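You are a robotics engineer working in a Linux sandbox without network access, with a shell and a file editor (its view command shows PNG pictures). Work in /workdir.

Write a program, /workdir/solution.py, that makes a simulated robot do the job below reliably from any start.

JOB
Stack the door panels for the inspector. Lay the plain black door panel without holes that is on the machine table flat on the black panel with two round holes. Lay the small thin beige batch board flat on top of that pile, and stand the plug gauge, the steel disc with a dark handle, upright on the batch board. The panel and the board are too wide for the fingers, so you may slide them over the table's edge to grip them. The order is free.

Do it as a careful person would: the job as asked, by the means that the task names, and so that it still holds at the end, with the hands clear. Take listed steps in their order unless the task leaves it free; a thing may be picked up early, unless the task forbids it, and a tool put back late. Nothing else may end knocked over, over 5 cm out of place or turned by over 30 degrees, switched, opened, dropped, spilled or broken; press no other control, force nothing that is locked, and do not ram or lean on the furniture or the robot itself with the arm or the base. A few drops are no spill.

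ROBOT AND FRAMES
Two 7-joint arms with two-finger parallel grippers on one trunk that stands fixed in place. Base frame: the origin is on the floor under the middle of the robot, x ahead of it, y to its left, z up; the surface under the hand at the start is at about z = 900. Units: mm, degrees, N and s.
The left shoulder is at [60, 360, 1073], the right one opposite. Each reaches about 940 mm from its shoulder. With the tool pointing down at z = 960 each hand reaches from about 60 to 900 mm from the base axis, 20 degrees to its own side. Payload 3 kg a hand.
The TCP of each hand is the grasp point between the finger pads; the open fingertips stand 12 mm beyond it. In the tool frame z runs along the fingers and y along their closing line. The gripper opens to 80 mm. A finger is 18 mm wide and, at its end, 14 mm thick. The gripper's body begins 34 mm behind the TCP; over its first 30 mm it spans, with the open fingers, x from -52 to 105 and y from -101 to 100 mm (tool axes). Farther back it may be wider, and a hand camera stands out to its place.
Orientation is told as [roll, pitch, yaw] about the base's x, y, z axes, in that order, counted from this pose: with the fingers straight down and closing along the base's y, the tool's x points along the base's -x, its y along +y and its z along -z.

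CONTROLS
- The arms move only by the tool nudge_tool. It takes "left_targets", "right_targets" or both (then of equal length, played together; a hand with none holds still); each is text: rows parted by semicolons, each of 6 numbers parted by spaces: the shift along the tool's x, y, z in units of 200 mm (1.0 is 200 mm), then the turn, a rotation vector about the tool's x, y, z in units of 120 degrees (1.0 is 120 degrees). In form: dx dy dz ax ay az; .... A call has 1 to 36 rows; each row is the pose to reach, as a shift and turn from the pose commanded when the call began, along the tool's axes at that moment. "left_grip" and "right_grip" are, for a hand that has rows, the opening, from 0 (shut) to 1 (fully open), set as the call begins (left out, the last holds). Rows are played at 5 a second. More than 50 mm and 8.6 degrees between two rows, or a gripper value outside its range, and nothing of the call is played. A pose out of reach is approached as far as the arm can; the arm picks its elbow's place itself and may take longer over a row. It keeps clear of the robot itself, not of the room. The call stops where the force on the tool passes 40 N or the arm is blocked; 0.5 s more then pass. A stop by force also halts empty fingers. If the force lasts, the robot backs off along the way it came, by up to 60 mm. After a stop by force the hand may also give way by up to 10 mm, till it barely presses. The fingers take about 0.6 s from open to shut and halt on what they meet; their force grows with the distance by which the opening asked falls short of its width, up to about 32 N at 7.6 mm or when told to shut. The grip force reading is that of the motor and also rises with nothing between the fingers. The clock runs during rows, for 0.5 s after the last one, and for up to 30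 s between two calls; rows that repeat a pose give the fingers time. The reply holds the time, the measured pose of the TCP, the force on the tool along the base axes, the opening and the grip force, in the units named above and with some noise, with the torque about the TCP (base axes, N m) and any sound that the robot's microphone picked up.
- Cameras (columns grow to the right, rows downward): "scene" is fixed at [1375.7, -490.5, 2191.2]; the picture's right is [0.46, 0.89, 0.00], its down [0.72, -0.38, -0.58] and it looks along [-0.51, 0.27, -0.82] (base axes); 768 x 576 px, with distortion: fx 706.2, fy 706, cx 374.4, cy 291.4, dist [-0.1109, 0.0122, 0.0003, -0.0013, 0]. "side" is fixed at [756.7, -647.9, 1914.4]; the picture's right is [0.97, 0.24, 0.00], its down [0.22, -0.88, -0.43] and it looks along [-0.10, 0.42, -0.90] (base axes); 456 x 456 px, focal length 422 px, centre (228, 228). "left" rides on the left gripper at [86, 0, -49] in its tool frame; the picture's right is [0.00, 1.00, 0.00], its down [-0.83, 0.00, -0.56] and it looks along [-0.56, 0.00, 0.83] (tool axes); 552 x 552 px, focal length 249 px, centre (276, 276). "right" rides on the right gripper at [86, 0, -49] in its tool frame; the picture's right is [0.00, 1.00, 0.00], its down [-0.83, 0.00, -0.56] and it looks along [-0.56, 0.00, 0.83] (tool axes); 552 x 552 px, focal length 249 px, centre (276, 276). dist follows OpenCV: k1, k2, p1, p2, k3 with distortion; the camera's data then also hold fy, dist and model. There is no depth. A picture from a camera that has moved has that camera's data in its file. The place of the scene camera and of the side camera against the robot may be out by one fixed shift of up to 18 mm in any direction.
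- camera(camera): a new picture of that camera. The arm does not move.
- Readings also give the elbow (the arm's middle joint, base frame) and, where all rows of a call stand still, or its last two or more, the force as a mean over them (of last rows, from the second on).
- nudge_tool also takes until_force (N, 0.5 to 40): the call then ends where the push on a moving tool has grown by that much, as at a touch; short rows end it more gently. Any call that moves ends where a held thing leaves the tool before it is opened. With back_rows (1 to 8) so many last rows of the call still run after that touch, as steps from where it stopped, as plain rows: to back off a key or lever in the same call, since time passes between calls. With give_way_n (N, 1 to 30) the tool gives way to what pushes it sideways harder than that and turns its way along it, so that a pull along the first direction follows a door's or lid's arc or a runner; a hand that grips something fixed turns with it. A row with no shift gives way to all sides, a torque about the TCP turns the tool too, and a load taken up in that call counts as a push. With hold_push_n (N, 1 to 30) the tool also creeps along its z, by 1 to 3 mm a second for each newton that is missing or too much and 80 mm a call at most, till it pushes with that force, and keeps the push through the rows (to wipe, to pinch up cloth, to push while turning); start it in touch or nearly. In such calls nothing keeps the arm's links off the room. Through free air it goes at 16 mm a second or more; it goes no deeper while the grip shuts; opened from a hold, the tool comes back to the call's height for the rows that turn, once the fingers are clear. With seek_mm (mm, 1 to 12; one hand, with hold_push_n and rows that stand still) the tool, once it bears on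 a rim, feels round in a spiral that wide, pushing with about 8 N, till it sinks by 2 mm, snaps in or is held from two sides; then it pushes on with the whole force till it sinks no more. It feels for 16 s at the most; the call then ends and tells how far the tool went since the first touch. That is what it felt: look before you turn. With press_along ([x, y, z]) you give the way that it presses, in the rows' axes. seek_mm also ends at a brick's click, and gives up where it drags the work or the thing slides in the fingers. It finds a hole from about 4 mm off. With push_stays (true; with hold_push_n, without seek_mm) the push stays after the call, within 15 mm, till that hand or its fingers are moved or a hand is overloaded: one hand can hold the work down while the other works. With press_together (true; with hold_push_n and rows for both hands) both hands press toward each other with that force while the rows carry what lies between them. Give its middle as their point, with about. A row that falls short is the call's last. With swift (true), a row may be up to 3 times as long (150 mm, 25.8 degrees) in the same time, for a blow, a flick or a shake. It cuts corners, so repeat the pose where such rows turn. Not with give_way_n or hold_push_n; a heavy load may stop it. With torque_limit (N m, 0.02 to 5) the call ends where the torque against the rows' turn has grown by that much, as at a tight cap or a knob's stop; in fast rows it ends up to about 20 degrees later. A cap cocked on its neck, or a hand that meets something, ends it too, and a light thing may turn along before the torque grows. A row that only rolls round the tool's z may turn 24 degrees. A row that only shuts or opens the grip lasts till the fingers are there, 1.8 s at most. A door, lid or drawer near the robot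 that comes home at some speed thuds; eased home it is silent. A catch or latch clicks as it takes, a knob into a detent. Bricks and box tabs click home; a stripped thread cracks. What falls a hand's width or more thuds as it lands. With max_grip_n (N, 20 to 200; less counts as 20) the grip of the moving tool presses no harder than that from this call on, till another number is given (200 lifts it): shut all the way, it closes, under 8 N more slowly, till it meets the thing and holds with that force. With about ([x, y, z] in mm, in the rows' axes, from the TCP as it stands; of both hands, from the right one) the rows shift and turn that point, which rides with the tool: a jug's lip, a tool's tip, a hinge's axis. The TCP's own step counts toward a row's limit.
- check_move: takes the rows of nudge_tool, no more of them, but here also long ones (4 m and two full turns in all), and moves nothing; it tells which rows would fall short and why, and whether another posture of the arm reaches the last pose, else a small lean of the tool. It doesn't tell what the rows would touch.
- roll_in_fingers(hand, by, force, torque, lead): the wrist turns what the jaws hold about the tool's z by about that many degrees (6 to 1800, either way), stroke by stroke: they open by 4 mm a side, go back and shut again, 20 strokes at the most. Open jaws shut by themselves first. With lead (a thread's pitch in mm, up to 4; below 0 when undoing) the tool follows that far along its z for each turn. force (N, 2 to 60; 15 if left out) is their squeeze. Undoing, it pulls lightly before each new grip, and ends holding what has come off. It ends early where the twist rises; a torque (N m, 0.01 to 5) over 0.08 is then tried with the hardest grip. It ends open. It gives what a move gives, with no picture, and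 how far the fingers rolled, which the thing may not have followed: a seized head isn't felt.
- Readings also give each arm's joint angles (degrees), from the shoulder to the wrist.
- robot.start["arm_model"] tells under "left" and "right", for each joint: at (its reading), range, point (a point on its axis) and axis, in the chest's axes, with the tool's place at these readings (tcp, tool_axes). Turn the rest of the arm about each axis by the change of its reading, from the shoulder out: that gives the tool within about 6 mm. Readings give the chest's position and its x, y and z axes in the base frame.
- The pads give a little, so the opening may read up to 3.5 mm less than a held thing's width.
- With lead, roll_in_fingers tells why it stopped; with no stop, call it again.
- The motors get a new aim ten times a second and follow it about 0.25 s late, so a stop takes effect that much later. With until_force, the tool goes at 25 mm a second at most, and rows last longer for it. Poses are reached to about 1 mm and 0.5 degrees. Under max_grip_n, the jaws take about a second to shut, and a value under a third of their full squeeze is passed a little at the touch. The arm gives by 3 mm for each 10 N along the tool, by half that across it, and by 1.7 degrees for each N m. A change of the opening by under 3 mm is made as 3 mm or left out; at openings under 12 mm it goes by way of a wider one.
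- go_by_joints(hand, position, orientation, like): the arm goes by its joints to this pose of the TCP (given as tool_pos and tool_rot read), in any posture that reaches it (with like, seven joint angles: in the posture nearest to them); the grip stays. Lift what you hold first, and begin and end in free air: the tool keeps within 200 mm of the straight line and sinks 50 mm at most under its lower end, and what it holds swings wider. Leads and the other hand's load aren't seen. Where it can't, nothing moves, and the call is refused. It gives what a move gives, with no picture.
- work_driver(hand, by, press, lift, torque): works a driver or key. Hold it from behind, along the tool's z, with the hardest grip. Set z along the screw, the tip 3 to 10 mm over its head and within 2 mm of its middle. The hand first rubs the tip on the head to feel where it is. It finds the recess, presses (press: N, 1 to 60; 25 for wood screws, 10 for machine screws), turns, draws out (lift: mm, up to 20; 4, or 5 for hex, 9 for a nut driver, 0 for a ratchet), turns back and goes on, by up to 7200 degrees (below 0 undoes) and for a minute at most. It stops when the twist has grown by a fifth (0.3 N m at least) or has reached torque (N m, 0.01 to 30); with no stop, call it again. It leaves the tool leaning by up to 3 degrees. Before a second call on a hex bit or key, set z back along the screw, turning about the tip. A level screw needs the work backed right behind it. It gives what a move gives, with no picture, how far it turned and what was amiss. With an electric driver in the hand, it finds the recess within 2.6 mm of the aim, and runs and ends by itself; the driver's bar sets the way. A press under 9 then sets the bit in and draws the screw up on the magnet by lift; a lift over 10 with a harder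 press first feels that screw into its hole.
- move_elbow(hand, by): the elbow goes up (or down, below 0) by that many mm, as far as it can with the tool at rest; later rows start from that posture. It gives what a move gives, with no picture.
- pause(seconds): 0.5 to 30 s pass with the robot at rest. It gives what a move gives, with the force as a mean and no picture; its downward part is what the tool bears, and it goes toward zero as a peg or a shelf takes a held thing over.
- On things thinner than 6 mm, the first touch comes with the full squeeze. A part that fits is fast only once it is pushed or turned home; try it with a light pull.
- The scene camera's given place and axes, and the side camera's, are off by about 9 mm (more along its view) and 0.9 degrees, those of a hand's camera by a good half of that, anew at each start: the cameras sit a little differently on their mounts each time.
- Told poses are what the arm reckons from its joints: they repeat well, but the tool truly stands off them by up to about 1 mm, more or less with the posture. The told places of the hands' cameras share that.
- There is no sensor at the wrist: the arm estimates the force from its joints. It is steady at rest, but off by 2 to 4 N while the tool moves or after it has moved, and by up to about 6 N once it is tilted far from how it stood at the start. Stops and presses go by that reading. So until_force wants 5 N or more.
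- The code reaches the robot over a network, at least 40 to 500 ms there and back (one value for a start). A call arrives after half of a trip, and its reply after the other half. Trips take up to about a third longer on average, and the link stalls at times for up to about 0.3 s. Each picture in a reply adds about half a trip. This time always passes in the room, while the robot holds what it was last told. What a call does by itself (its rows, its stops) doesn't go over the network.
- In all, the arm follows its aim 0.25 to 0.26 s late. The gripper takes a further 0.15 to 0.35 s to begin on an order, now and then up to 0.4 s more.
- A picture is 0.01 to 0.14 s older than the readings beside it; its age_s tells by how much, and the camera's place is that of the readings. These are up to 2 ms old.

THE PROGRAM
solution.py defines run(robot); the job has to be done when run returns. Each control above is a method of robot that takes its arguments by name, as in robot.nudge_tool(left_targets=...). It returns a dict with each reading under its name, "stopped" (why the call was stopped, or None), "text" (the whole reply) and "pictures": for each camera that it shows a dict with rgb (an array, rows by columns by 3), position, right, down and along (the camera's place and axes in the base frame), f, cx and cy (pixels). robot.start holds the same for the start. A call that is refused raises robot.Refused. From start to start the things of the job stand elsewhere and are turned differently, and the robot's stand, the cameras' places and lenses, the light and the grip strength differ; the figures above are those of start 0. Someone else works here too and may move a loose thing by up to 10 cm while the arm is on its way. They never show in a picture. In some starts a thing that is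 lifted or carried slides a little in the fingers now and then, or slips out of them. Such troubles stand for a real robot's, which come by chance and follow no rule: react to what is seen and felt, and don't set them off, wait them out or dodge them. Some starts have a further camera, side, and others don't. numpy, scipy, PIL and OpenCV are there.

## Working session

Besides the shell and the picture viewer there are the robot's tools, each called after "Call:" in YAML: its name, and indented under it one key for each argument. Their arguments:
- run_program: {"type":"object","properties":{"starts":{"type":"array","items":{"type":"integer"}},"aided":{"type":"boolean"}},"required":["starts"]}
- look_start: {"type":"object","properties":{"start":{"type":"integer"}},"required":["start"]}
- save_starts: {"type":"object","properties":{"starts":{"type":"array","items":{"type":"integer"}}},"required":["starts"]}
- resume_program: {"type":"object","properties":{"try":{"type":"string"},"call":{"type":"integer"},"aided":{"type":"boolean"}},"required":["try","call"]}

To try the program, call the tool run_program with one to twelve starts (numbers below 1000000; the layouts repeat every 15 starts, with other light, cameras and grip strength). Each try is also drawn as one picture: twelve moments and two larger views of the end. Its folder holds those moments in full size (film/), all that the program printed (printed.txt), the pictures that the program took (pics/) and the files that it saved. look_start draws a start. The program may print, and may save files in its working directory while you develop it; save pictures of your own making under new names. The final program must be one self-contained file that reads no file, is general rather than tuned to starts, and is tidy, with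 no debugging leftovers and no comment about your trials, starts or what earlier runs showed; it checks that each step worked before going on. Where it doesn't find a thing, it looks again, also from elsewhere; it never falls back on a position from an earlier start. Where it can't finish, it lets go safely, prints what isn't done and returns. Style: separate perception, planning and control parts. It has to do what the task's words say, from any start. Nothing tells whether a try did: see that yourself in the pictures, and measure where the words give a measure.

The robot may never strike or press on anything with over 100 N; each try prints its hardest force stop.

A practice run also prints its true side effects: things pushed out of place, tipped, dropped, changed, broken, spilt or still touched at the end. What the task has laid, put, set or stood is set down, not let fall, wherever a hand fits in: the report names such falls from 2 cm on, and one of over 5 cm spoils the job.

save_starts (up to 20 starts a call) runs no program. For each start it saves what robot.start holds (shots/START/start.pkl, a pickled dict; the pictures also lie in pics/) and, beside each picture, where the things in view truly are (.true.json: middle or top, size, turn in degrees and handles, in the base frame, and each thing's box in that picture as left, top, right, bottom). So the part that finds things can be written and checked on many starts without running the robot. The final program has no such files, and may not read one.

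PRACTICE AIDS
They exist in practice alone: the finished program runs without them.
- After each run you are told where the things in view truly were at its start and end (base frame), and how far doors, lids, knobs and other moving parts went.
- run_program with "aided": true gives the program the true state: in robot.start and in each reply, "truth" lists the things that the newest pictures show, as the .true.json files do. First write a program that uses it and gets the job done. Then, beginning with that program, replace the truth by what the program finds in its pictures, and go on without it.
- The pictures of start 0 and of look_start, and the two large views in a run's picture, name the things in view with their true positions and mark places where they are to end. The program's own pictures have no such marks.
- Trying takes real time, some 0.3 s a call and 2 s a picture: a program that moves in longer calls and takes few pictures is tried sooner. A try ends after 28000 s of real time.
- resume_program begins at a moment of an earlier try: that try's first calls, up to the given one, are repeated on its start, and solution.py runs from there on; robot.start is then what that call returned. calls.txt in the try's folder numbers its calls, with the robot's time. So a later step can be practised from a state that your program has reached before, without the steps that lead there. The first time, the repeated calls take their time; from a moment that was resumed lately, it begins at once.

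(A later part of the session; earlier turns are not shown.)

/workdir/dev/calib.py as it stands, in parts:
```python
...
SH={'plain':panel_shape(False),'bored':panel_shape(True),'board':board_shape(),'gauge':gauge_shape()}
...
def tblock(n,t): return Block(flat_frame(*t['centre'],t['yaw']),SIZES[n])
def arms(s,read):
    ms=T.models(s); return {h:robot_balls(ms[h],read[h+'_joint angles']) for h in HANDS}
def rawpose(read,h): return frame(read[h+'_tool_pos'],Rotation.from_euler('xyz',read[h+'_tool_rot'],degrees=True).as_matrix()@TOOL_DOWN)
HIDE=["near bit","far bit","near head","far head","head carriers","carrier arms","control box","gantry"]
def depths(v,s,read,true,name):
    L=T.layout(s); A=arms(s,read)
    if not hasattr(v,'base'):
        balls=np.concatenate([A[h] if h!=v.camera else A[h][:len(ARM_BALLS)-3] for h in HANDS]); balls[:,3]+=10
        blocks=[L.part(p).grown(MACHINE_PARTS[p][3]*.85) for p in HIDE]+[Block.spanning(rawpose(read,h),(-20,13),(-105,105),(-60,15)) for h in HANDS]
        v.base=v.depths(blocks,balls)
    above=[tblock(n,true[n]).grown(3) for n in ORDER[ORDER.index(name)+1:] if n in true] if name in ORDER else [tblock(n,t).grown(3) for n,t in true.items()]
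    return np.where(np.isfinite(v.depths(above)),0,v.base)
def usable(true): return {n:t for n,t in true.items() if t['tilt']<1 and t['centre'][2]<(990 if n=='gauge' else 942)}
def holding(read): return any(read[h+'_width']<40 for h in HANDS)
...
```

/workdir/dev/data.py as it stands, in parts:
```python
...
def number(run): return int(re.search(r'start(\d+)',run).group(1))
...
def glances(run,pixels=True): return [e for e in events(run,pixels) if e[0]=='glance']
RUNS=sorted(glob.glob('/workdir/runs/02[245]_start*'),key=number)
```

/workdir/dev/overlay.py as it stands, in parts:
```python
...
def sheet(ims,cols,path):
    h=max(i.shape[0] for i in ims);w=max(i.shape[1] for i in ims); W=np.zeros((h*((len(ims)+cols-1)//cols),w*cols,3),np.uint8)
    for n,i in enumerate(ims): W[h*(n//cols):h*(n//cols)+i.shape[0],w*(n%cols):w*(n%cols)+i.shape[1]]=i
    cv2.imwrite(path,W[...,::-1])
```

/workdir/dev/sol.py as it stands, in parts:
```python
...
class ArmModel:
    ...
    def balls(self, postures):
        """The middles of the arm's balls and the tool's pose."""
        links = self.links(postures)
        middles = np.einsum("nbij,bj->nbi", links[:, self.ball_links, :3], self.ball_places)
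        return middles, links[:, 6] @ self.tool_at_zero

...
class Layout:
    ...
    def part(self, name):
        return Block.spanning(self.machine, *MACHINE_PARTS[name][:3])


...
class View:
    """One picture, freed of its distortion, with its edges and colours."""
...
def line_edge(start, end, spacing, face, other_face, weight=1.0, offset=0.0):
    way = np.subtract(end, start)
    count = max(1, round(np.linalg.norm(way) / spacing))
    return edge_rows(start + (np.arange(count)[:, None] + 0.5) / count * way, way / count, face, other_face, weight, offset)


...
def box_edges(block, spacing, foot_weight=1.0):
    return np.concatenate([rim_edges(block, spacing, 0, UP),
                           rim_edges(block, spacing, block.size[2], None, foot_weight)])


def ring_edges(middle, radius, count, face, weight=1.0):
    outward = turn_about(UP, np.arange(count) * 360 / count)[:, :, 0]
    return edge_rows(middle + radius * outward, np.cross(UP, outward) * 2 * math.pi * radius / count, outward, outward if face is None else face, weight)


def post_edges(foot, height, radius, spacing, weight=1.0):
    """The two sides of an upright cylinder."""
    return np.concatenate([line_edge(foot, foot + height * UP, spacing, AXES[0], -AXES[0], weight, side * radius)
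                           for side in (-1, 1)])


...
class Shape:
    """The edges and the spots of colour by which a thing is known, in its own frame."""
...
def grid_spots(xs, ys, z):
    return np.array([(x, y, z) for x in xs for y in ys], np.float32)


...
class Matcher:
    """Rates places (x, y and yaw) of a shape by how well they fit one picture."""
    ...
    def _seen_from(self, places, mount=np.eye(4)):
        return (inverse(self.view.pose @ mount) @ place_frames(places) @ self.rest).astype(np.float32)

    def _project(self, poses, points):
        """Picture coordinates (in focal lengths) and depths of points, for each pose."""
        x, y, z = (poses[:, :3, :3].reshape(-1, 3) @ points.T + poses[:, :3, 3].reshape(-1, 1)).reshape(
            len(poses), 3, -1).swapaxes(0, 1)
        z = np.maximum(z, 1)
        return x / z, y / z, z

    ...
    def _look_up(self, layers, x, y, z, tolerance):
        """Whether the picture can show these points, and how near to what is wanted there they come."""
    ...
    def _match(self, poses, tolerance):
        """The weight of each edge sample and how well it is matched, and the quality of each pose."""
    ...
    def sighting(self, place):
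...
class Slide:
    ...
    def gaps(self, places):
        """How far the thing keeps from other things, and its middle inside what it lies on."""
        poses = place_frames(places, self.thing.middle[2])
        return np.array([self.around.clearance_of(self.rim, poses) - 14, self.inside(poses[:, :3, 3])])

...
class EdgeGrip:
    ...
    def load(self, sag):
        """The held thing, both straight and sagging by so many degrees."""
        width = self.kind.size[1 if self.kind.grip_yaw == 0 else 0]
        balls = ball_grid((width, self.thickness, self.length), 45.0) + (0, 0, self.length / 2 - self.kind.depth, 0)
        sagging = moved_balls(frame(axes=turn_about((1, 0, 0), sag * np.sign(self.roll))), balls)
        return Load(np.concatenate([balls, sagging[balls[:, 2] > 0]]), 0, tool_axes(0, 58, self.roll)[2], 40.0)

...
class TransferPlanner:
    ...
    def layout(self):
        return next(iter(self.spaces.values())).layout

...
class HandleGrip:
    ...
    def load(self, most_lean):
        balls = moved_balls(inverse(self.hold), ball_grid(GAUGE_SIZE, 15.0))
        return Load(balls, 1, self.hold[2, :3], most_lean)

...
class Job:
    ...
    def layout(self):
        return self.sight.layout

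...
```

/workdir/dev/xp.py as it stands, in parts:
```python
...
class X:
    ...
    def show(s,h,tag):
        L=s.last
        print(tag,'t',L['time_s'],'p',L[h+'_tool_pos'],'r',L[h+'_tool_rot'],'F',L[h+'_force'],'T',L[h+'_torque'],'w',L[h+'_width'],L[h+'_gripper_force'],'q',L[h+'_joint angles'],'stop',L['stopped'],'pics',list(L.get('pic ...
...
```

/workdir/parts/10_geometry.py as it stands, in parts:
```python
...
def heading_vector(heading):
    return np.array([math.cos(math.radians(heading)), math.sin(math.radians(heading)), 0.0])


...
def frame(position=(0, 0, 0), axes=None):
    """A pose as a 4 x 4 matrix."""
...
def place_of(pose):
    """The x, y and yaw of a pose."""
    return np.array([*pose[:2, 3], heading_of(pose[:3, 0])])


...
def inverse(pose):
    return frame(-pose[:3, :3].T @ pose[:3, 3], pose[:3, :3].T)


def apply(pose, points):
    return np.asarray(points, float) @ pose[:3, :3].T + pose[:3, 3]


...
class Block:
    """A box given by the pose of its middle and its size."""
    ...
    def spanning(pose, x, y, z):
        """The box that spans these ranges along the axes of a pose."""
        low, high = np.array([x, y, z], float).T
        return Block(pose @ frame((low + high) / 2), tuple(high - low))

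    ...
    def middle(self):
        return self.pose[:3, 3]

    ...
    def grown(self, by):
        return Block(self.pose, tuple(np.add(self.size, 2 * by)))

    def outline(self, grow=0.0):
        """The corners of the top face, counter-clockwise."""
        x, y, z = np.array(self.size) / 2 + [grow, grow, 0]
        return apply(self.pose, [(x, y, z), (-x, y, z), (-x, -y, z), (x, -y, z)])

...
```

View /workdir/out/sheet.png

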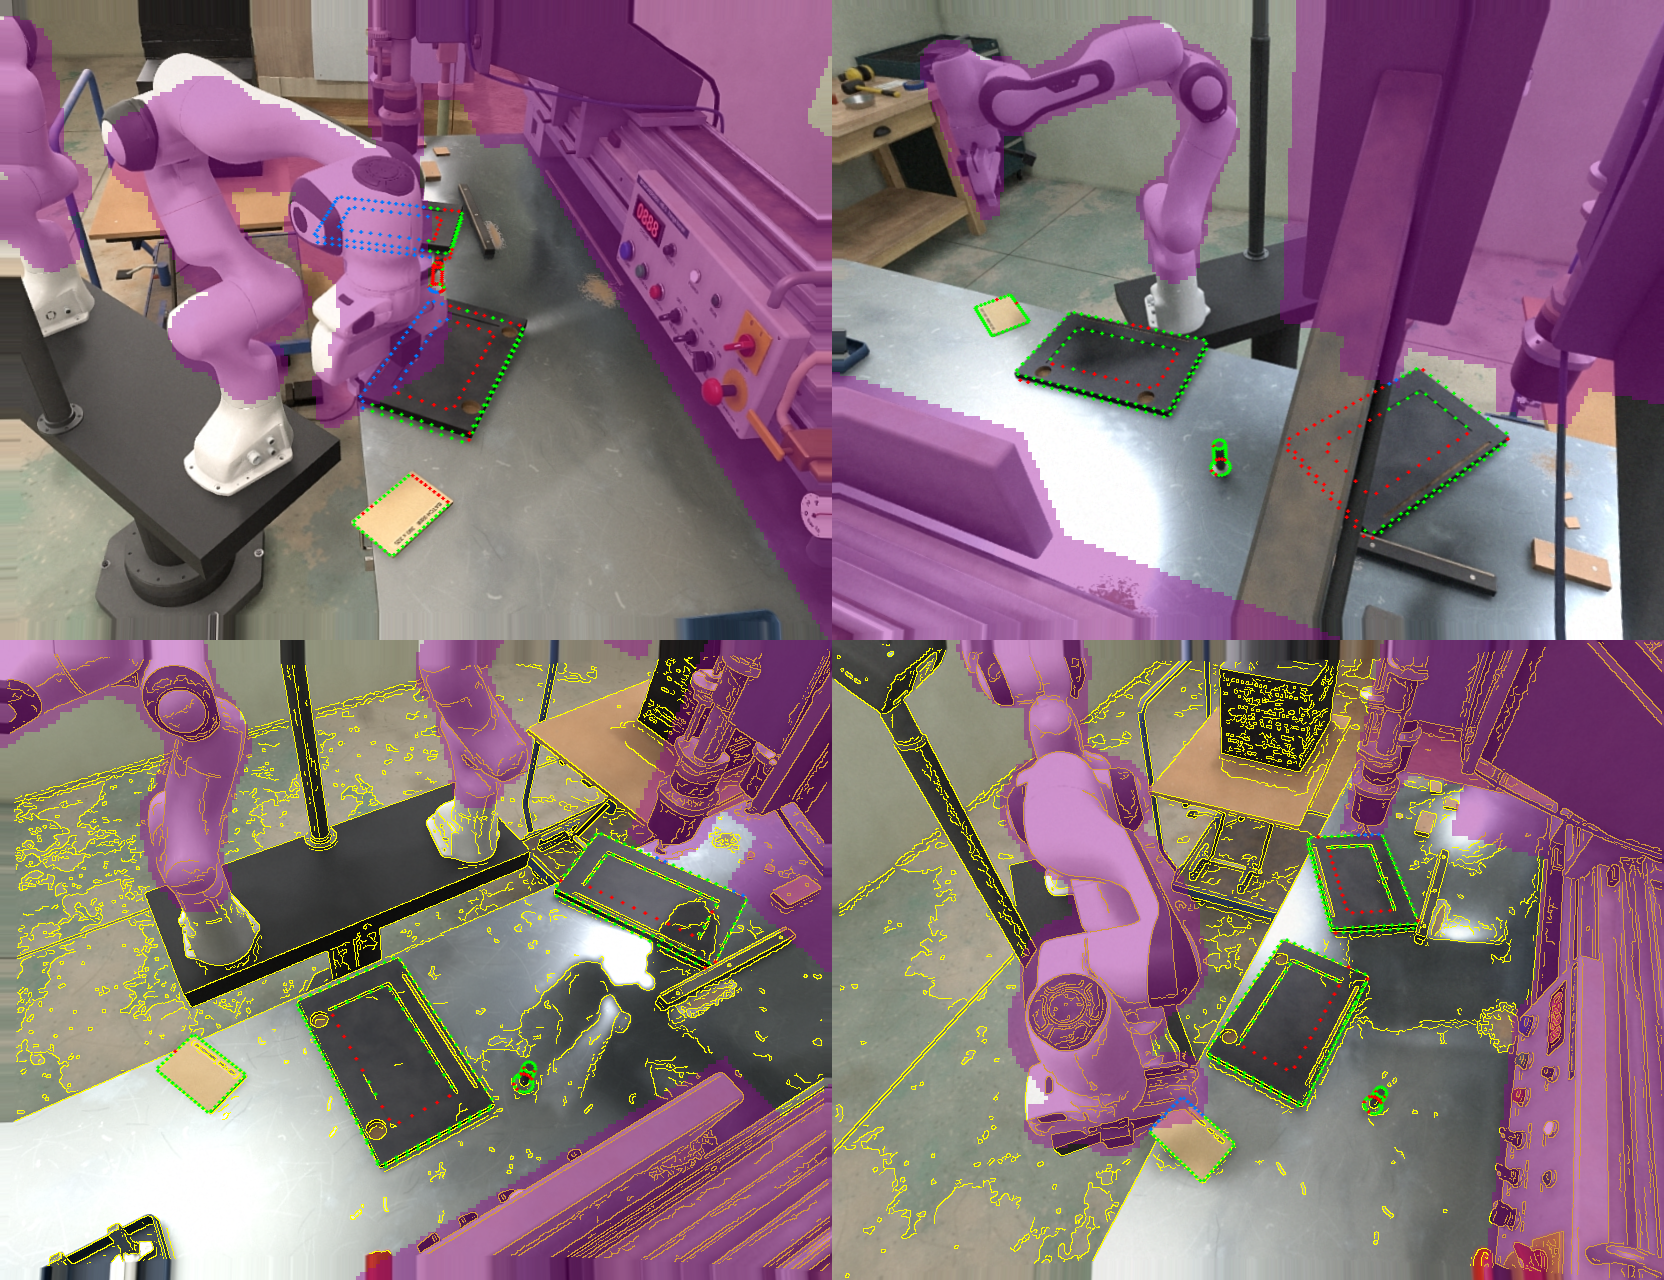

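```bash
cd /workdir; cat > dev/colstat.py <<'E'
from calib import *
import collections
E=pickle.load(open('/workdir/out/mounts.pkl','rb')); R=collections.defaultdict(list); rng=np.random.default_rng(0)
SP={'plain':grid_spots(np.linspace(-165,165,7),(-100,-40,0,40,100),9),'bored':grid_spots(np.linspace(-100,100,5),(-40,0,40),9),'board':grid_spots(np.linspace(-60,60,5),(-15,0,15),3),'gauge':np.array([(0,0,z) for z in(0,12,24)],np.float32)}
tops=[]
for r in RUNS:
    s=number(r); L=T.layout(s)
    for gi,(_,call,pics,read,true) in enumerate(glances(r)):
        if holding(read) or gi%2: continue
        for c,p in pics.items():
            if p['position'][2]<1000 or (s,c)==(1,'scene'): continue
            v=View(c,p,E[s][c]); tone=np.exp(v.tones)-20
            def look(n,pose,pts):
                m=Matcher(v,None,np.eye(4),depths(v,s,read,true,n)); x,y,z=m._project((inverse(v.pose)@pose)[None],pts); sh,_=m._look_up(0,x,y,z,0)
                u=np.int32(x*v.focus+v.centre[0]+.5)[sh]; w=np.int32(y*v.focus+v.centre[1]+.5)[sh]; return tone[w,u]
            for n,t in usable(true).items():
                m=Matcher(v,SH[n],frame((0,0,t['centre'][2])),depths(v,s,read,true,n))
                if m.sighting(np.array([*t['centre'][:2],t['yaw']])).quality<.6: continue
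                R[n]+=[(s,c in HANDS,*k) for k in look(n,tblock(n,t).pose,SP[n])]
                if n=='bored' and c in HANDS and gi<4:
                    g=np.stack(np.meshgrid(np.arange(-180,181),np.arange(112,-113,-1),[9]),-1).reshape(-1,3).astype(np.float32); x,y,z=m._project((inverse(v.pose)@tblock(n,t).pose)[None],g)
                    if z.min()>150 and np.abs([x,y]).max()<1.05: tops.append(cv2.remap(v.rgb,np.float32(x*v.focus+v.centre[0]).reshape(225,361),np.float32(y*v.focus+v.centre[1]).reshape(225,361),1))
            R['table']+=[(s,c in HANDS,*k) for k in look('table',L.machine,np.column_stack([rng.uniform(10,520,40),rng.uniform(-1050,280,40),np.zeros(40)]))]
            R['floor']+=[(s,c in HANDS,*k) for k in look('table',L.machine,np.column_stack([rng.uniform(-120,-10,15),rng.uniform(-1050,280,15),np.zeros(15)]))]
pickle.dump((dict(R),tops),open('/workdir/out/col.pkl','wb'))
for n,a in R.items():
    a=np.array(a,float); r,g,b=np.log(a[:,2:]+20).T; q=(1,5,25,50,75,95,99)
    print(n,len(a),'lum',np.percentile(a[:,2:].mean(1),q).round(),'r-b',np.percentile(r-b,q).round(2),'g-(r+b)/2',np.percentile(g-(r+b)/2,q).round(2))
from overlay import sheet
sheet([np.clip(t.astype(int)*2,0,255).astype(np.uint8) for t in tops[:12]],4,'/workdir/out/sheet.png')
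E
export OMP_NUM_THREADS=1 OPENBLAS_NUM_THREADS=1; cd dev; timeout 570 python3 colstat.py
```

```text
plain 8789 lum [ 39.  47.  62.  79. 101. 133. 158.] r-b [-0.14 -0.12 -0.08 -0.05  0.    0.27  0.41] g-(r+b)/2 [-0.05 -0.04 -0.02 -0.02 -0.01  0.01  0.02]
bored 2547 lum [ 41.  46.  59.  70.  82. 105. 141.] r-b [-0.14 -0.12 -0.08 -0.06 -0.03  0.03  0.06] g-(r+b)/2 [-0.05 -0.04 -0.02 -0.02 -0.01  0.01  0.02]
board 4243 lum [122. 143. 169. 185. 200. 222. 234.] r-b [0.24 0.29 0.32 0.34 0.38 0.42 0.45] g-(r+b)/2 [0.03 0.04 0.05 0.06 0.06 0.08 0.11]
table 7066 lum [ 46.  63.  96. 131. 189. 252. 255.] r-b [-0.16 -0.13 -0.08 -0.05 -0.01  0.04  0.12] g-(r+b)/2 [-0.02 -0.    0.01  0.02  0.03  0.04  0.05]
floor 3258 lum [ 12.  19.  68. 106. 135. 167. 196.] r-b [-0.42 -0.08 -0.01  0.04  0.12  0.34  0.49] g-(r+b)/2 [-0.08 -0.02  0.01  0.03  0.06  0.08  0.1 ]
gauge 633 lum [21. 24. 33. 40. 48. 68. 96.] r-b [-0.14 -0.12 -0.08 -0.04  0.    0.04  0.09] g-(r+b)/2 [-0.03 -0.02 -0.    0.    0.01  0.02  0.03]
```

View /workdir/out/sheet.png

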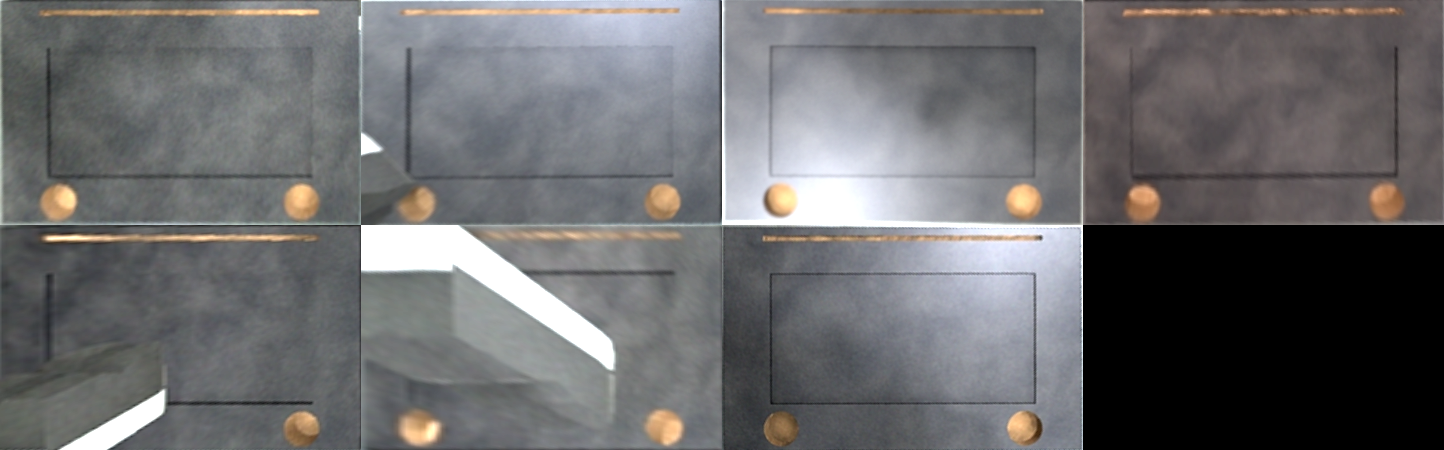

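```bash
cd /workdir
cat > dev/mach.py <<'E'
from show import *
E=pickle.load(open('/workdir/out/mounts.pkl','rb'))
def px(v,P):
    q=apply(inverse(v.pose),P); return q[...,:2]/q[...,2:]*v.focus+v.centre,q[...,2]
def seg(im,v,M,a,b,k,o,col=(0,255,0)):
    p,z=px(v,apply(M,np.linspace(a,b,30)))
    for q,zz in zip((p+.5)*k-.5-o,z):
        if zz>30 and np.abs(q).max()<5000: cv2.circle(im,tuple(np.int32(q*16)),12,col,-1,cv2.LINE_AA,4)
def box(im,v,M,r,k,o):
    C=[np.array([r[0][i&1],r[1][i>>1&1],r[2][i>>2]],float) for i in range(8)]
    for i in range(8):
        for j in(1,2,4):
            if not i&j: seg(im,v,M,C[i],C[i|j],k,o)
def ring(im,v,M,c,rad,k,o):
    for a in range(0,360,12): p=np.array(c)+rad*heading_vector(a); seg(im,v,M,p,p,k,o)
if __name__=='__main__':
  ims=[]
  for a in sys.argv[1:]:
    s,i,c,u,w,z,h=a.split(','); s=int(s); r=[x for x in RUNS if number(x)==s][0]; _,call,pics,read,true=glances(r)[int(i)]; M=T.layout(s).machine
    if c=='hand': c=[k for k in pics if k in HANDS][0]
    v=View(c,pics[c],E[s][c]); p,d=px(v,apply(M,[float(u),float(w),float(z)])); k=250/(float(h)*v.focus/d); o=p*k-250
    im=cv2.warpAffine(v.rgb,np.array([[k,0,k/2-.5-o[0]],[0,k,k/2-.5-o[1]]]),(500,500),flags=cv2.INTER_CUBIC); im=np.uint8(255*(im/255)**.75)
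    for r in [((343,373),(-112,250),(0,22)),((562,600),(-885,-355),(130,330)),((260,560),(-1290,-1085),(0,25))]: box(im,v,M,r,k,o)
    for w in(0,244):
        for z in(225,290): ring(im,v,M,(144,w,z),47,k,o)
    seg(im,v,M,(0,-1500,0),(0,650,0),k,o); seg(im,v,M,(0,650,0),(600,650,0),k,o)
    ims.append(im)
  sheet(ims,3,'/workdir/out/sheet.png')
E
export OMP_NUM_THREADS=1 OPENBLAS_NUM_THREADS=1; cd dev; python3 mach.py 6,1,scene,358,70,10,220 6,1,scene,144,100,300,220 6,1,scene,570,-600,230,350 3,1,scene,570,-600,230,350 3,1,scene,144,100,300,220 10,1,scene,400,-1150,20,220 8,1,scene,570,-500,230,300 12,1,side,400,-100,100,500 34,1,side,570,-600,230,350
```

```text
(no output)
```

View /workdir/out/sheet.png

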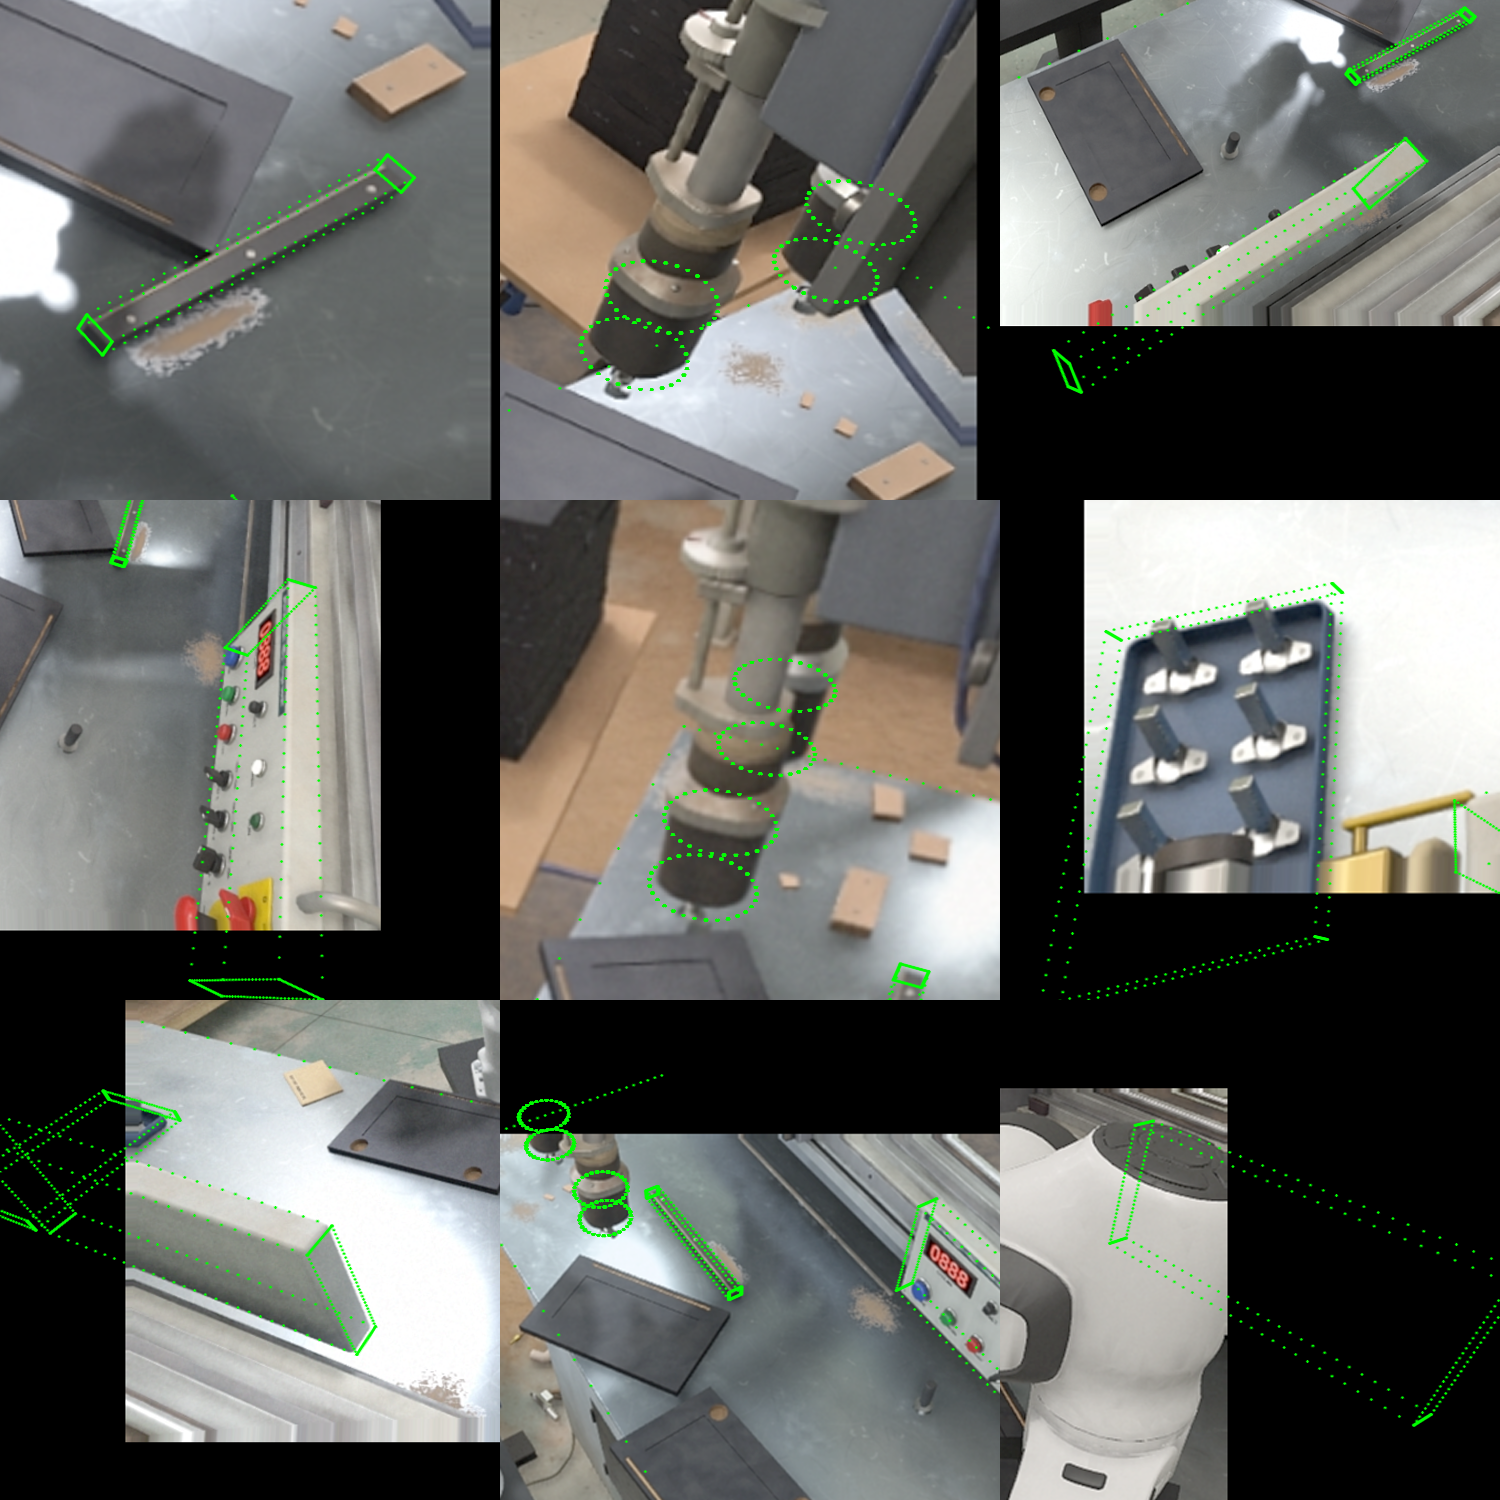

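```bash
cd /workdir; cat > dev/fitmach.py <<'E'
from calib import *
E=pickle.load(open('/workdir/out/mounts.pkl','rb')); V=[]
for r in RUNS:
    s=number(r); G=glances(r); L=T.layout(s)
    for gi in (0,1,3):
        _,call,pics,read,true=G[gi]
        for c,p in pics.items():
            if (s,c)in((1,'scene'),(11,'side'),(34,'side')) or (gi!=1 and c not in HANDS): continue
            v=View(c,p,E[s][c]); A=arms(s,read); balls=np.concatenate([A[h] if h!=c else A[h][:len(ARM_BALLS)-3] for h in HANDS]); balls[:,3]+=10
            d=v.depths([Block.spanning(rawpose(read,h),(-20,13),(-105,105),(-60,15)) for h in HANDS]+[L.part('control box').grown(-12)]*0,balls)
            d=np.where(np.isfinite(v.depths([tblock(n,t).grown(3) for n,t in true.items()])),0,d)
            v.gaps=v.gaps.astype(np.float16); v.rgb=v.tones=None; V.append((v,d,place_of(L.machine)))
print(len(V))
def rate(edges,tol=0.):
    sh=Shape(edges,{},700,360); W=0;Mm=0
    for v,d,pl in V:
        m=Matcher(v,sh,frame((0,0,900)),d); w,ma,q=m._match(m._seen_from(pl[None]),tol); W=W+w[0]; Mm=Mm+(w*ma)[0]
    return W,Mm
def fit(name,make,p):
    p=np.array(p,float); f=lambda p:(lambda W,M:M.sum()-.4*W.sum())(*rate(make(p))); best=f(p)
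    for step in(8,4,2,2,1):
        for i in range(len(p)):
            for sg in(-1,1):
                while True:
                    q=p.copy(); q[i]+=sg*step; e=f(q)
                    if e<=best: break
                    p,best=q,e
    W,M=rate(make(p)); print(name,p,'px/view %.0f share %.2f'%(W.sum()/len(V),M.sum()/W.sum()),flush=True); return p
def parts(name,L):
    print('  ',name,' '.join('%.0f:%.2f'%(lambda W,M:(W.sum()/len(V),M.sum()/(W.sum()+1e-6)))(*rate(e)) for e in L))
def sides(e):
    k=np.r_[0,np.nonzero(np.abs(np.diff(e[:,3:9],axis=0)).max(1)>1e-3)[0]+1,len(e)]; return [e[a:b] for a,b in zip(k,k[1:])]
B=lambda p:Block.spanning(np.eye(4),p[0:2],p[2:4],p[4:6])
X,Y=AXES[:2]
fit('front',lambda p:line_edge((p[0],-1500,p[1]),(p[0],650,p[1]),30,UP,-X),(0,0))
fit('end',lambda p:line_edge((0,p[0],0),(500,p[0],0),30,UP,Y),(650,))
p=fit('fence',lambda p:box_edges(B([*p[:4],0,p[4]]),15),(346,370,-110,248,20)); parts('fence',sides(box_edges(B([*p[:4],0,p[4]]),15)))
def cb(p):
    b=B(p); c=b.outline(); return np.concatenate([box_edges(b,20)]+[line_edge(k,k-b.size[2]*UP,20,X*np.sign(k[0]-b.middle[0]),Y*np.sign(k[1]-b.middle[1])) for k in c])
p=fit('box',cb,(564,600,-882,-358,132,330)); parts('box',sides(cb(p)))
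p=fit('tray',lambda p:box_edges(B([*p[:4],0,p[4]]),20),(268,552,-1278,-1092,24)); parts('tray',sides(box_edges(B([*p[:4],0,p[4]]),20)))
for w in(0,244):
    fit('head%d'%w,lambda p:np.concatenate([post_edges(np.array([p[0],p[1],p[2]]),p[3],p[4],12),ring_edges(np.array([p[0],p[1],p[2]]),p[4],20,None)]),(144,w,232,60,42))
    fit('shaft%d'%w,lambda p:post_edges(np.array([p[0],p[1],385]),90,p[2],12),(144,w,24))
E
export OMP_NUM_THREADS=1 OPENBLAS_NUM_THREADS=1; cd dev; timeout 570 python3 fitmach.py
```

```text
72
front [ 0. -1.] px/view 358 share 0.76
end [638.] px/view 23 share 0.52
fence [ 347.  373. -113.  240.   16.] px/view 287 share 0.68
   fence 4:0.31 90:0.72 9:0.67 90:0.73 0:0.00 57:0.62 6:0.59 31:0.58
box [ 564.  602. -879. -359.  134.  332.] px/view 248 share 0.64
   box 8:0.73 79:0.67 2:0.66 57:0.70 1:0.90 33:0.63 3:0.53 26:0.66 11:0.62 23:0.45 6:0.48
tray [  277.   537. -1270. -1092.    24.] px/view 53 share 0.74
   tray 15:0.77 13:0.72 5:0.71 1:0.70 11:0.82 6:0.62 1:0.85 0:0.49
head0 [146.  -1. 236.  64.  42.] px/view 42 share 0.62
shaft0 [142.   4.  22.] px/view 24 share 0.56
head244 [145. 244. 236.  64.  41.] px/view 23 share 0.52
shaft244 [143. 249.  25.] px/view 11 share 0.28
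```

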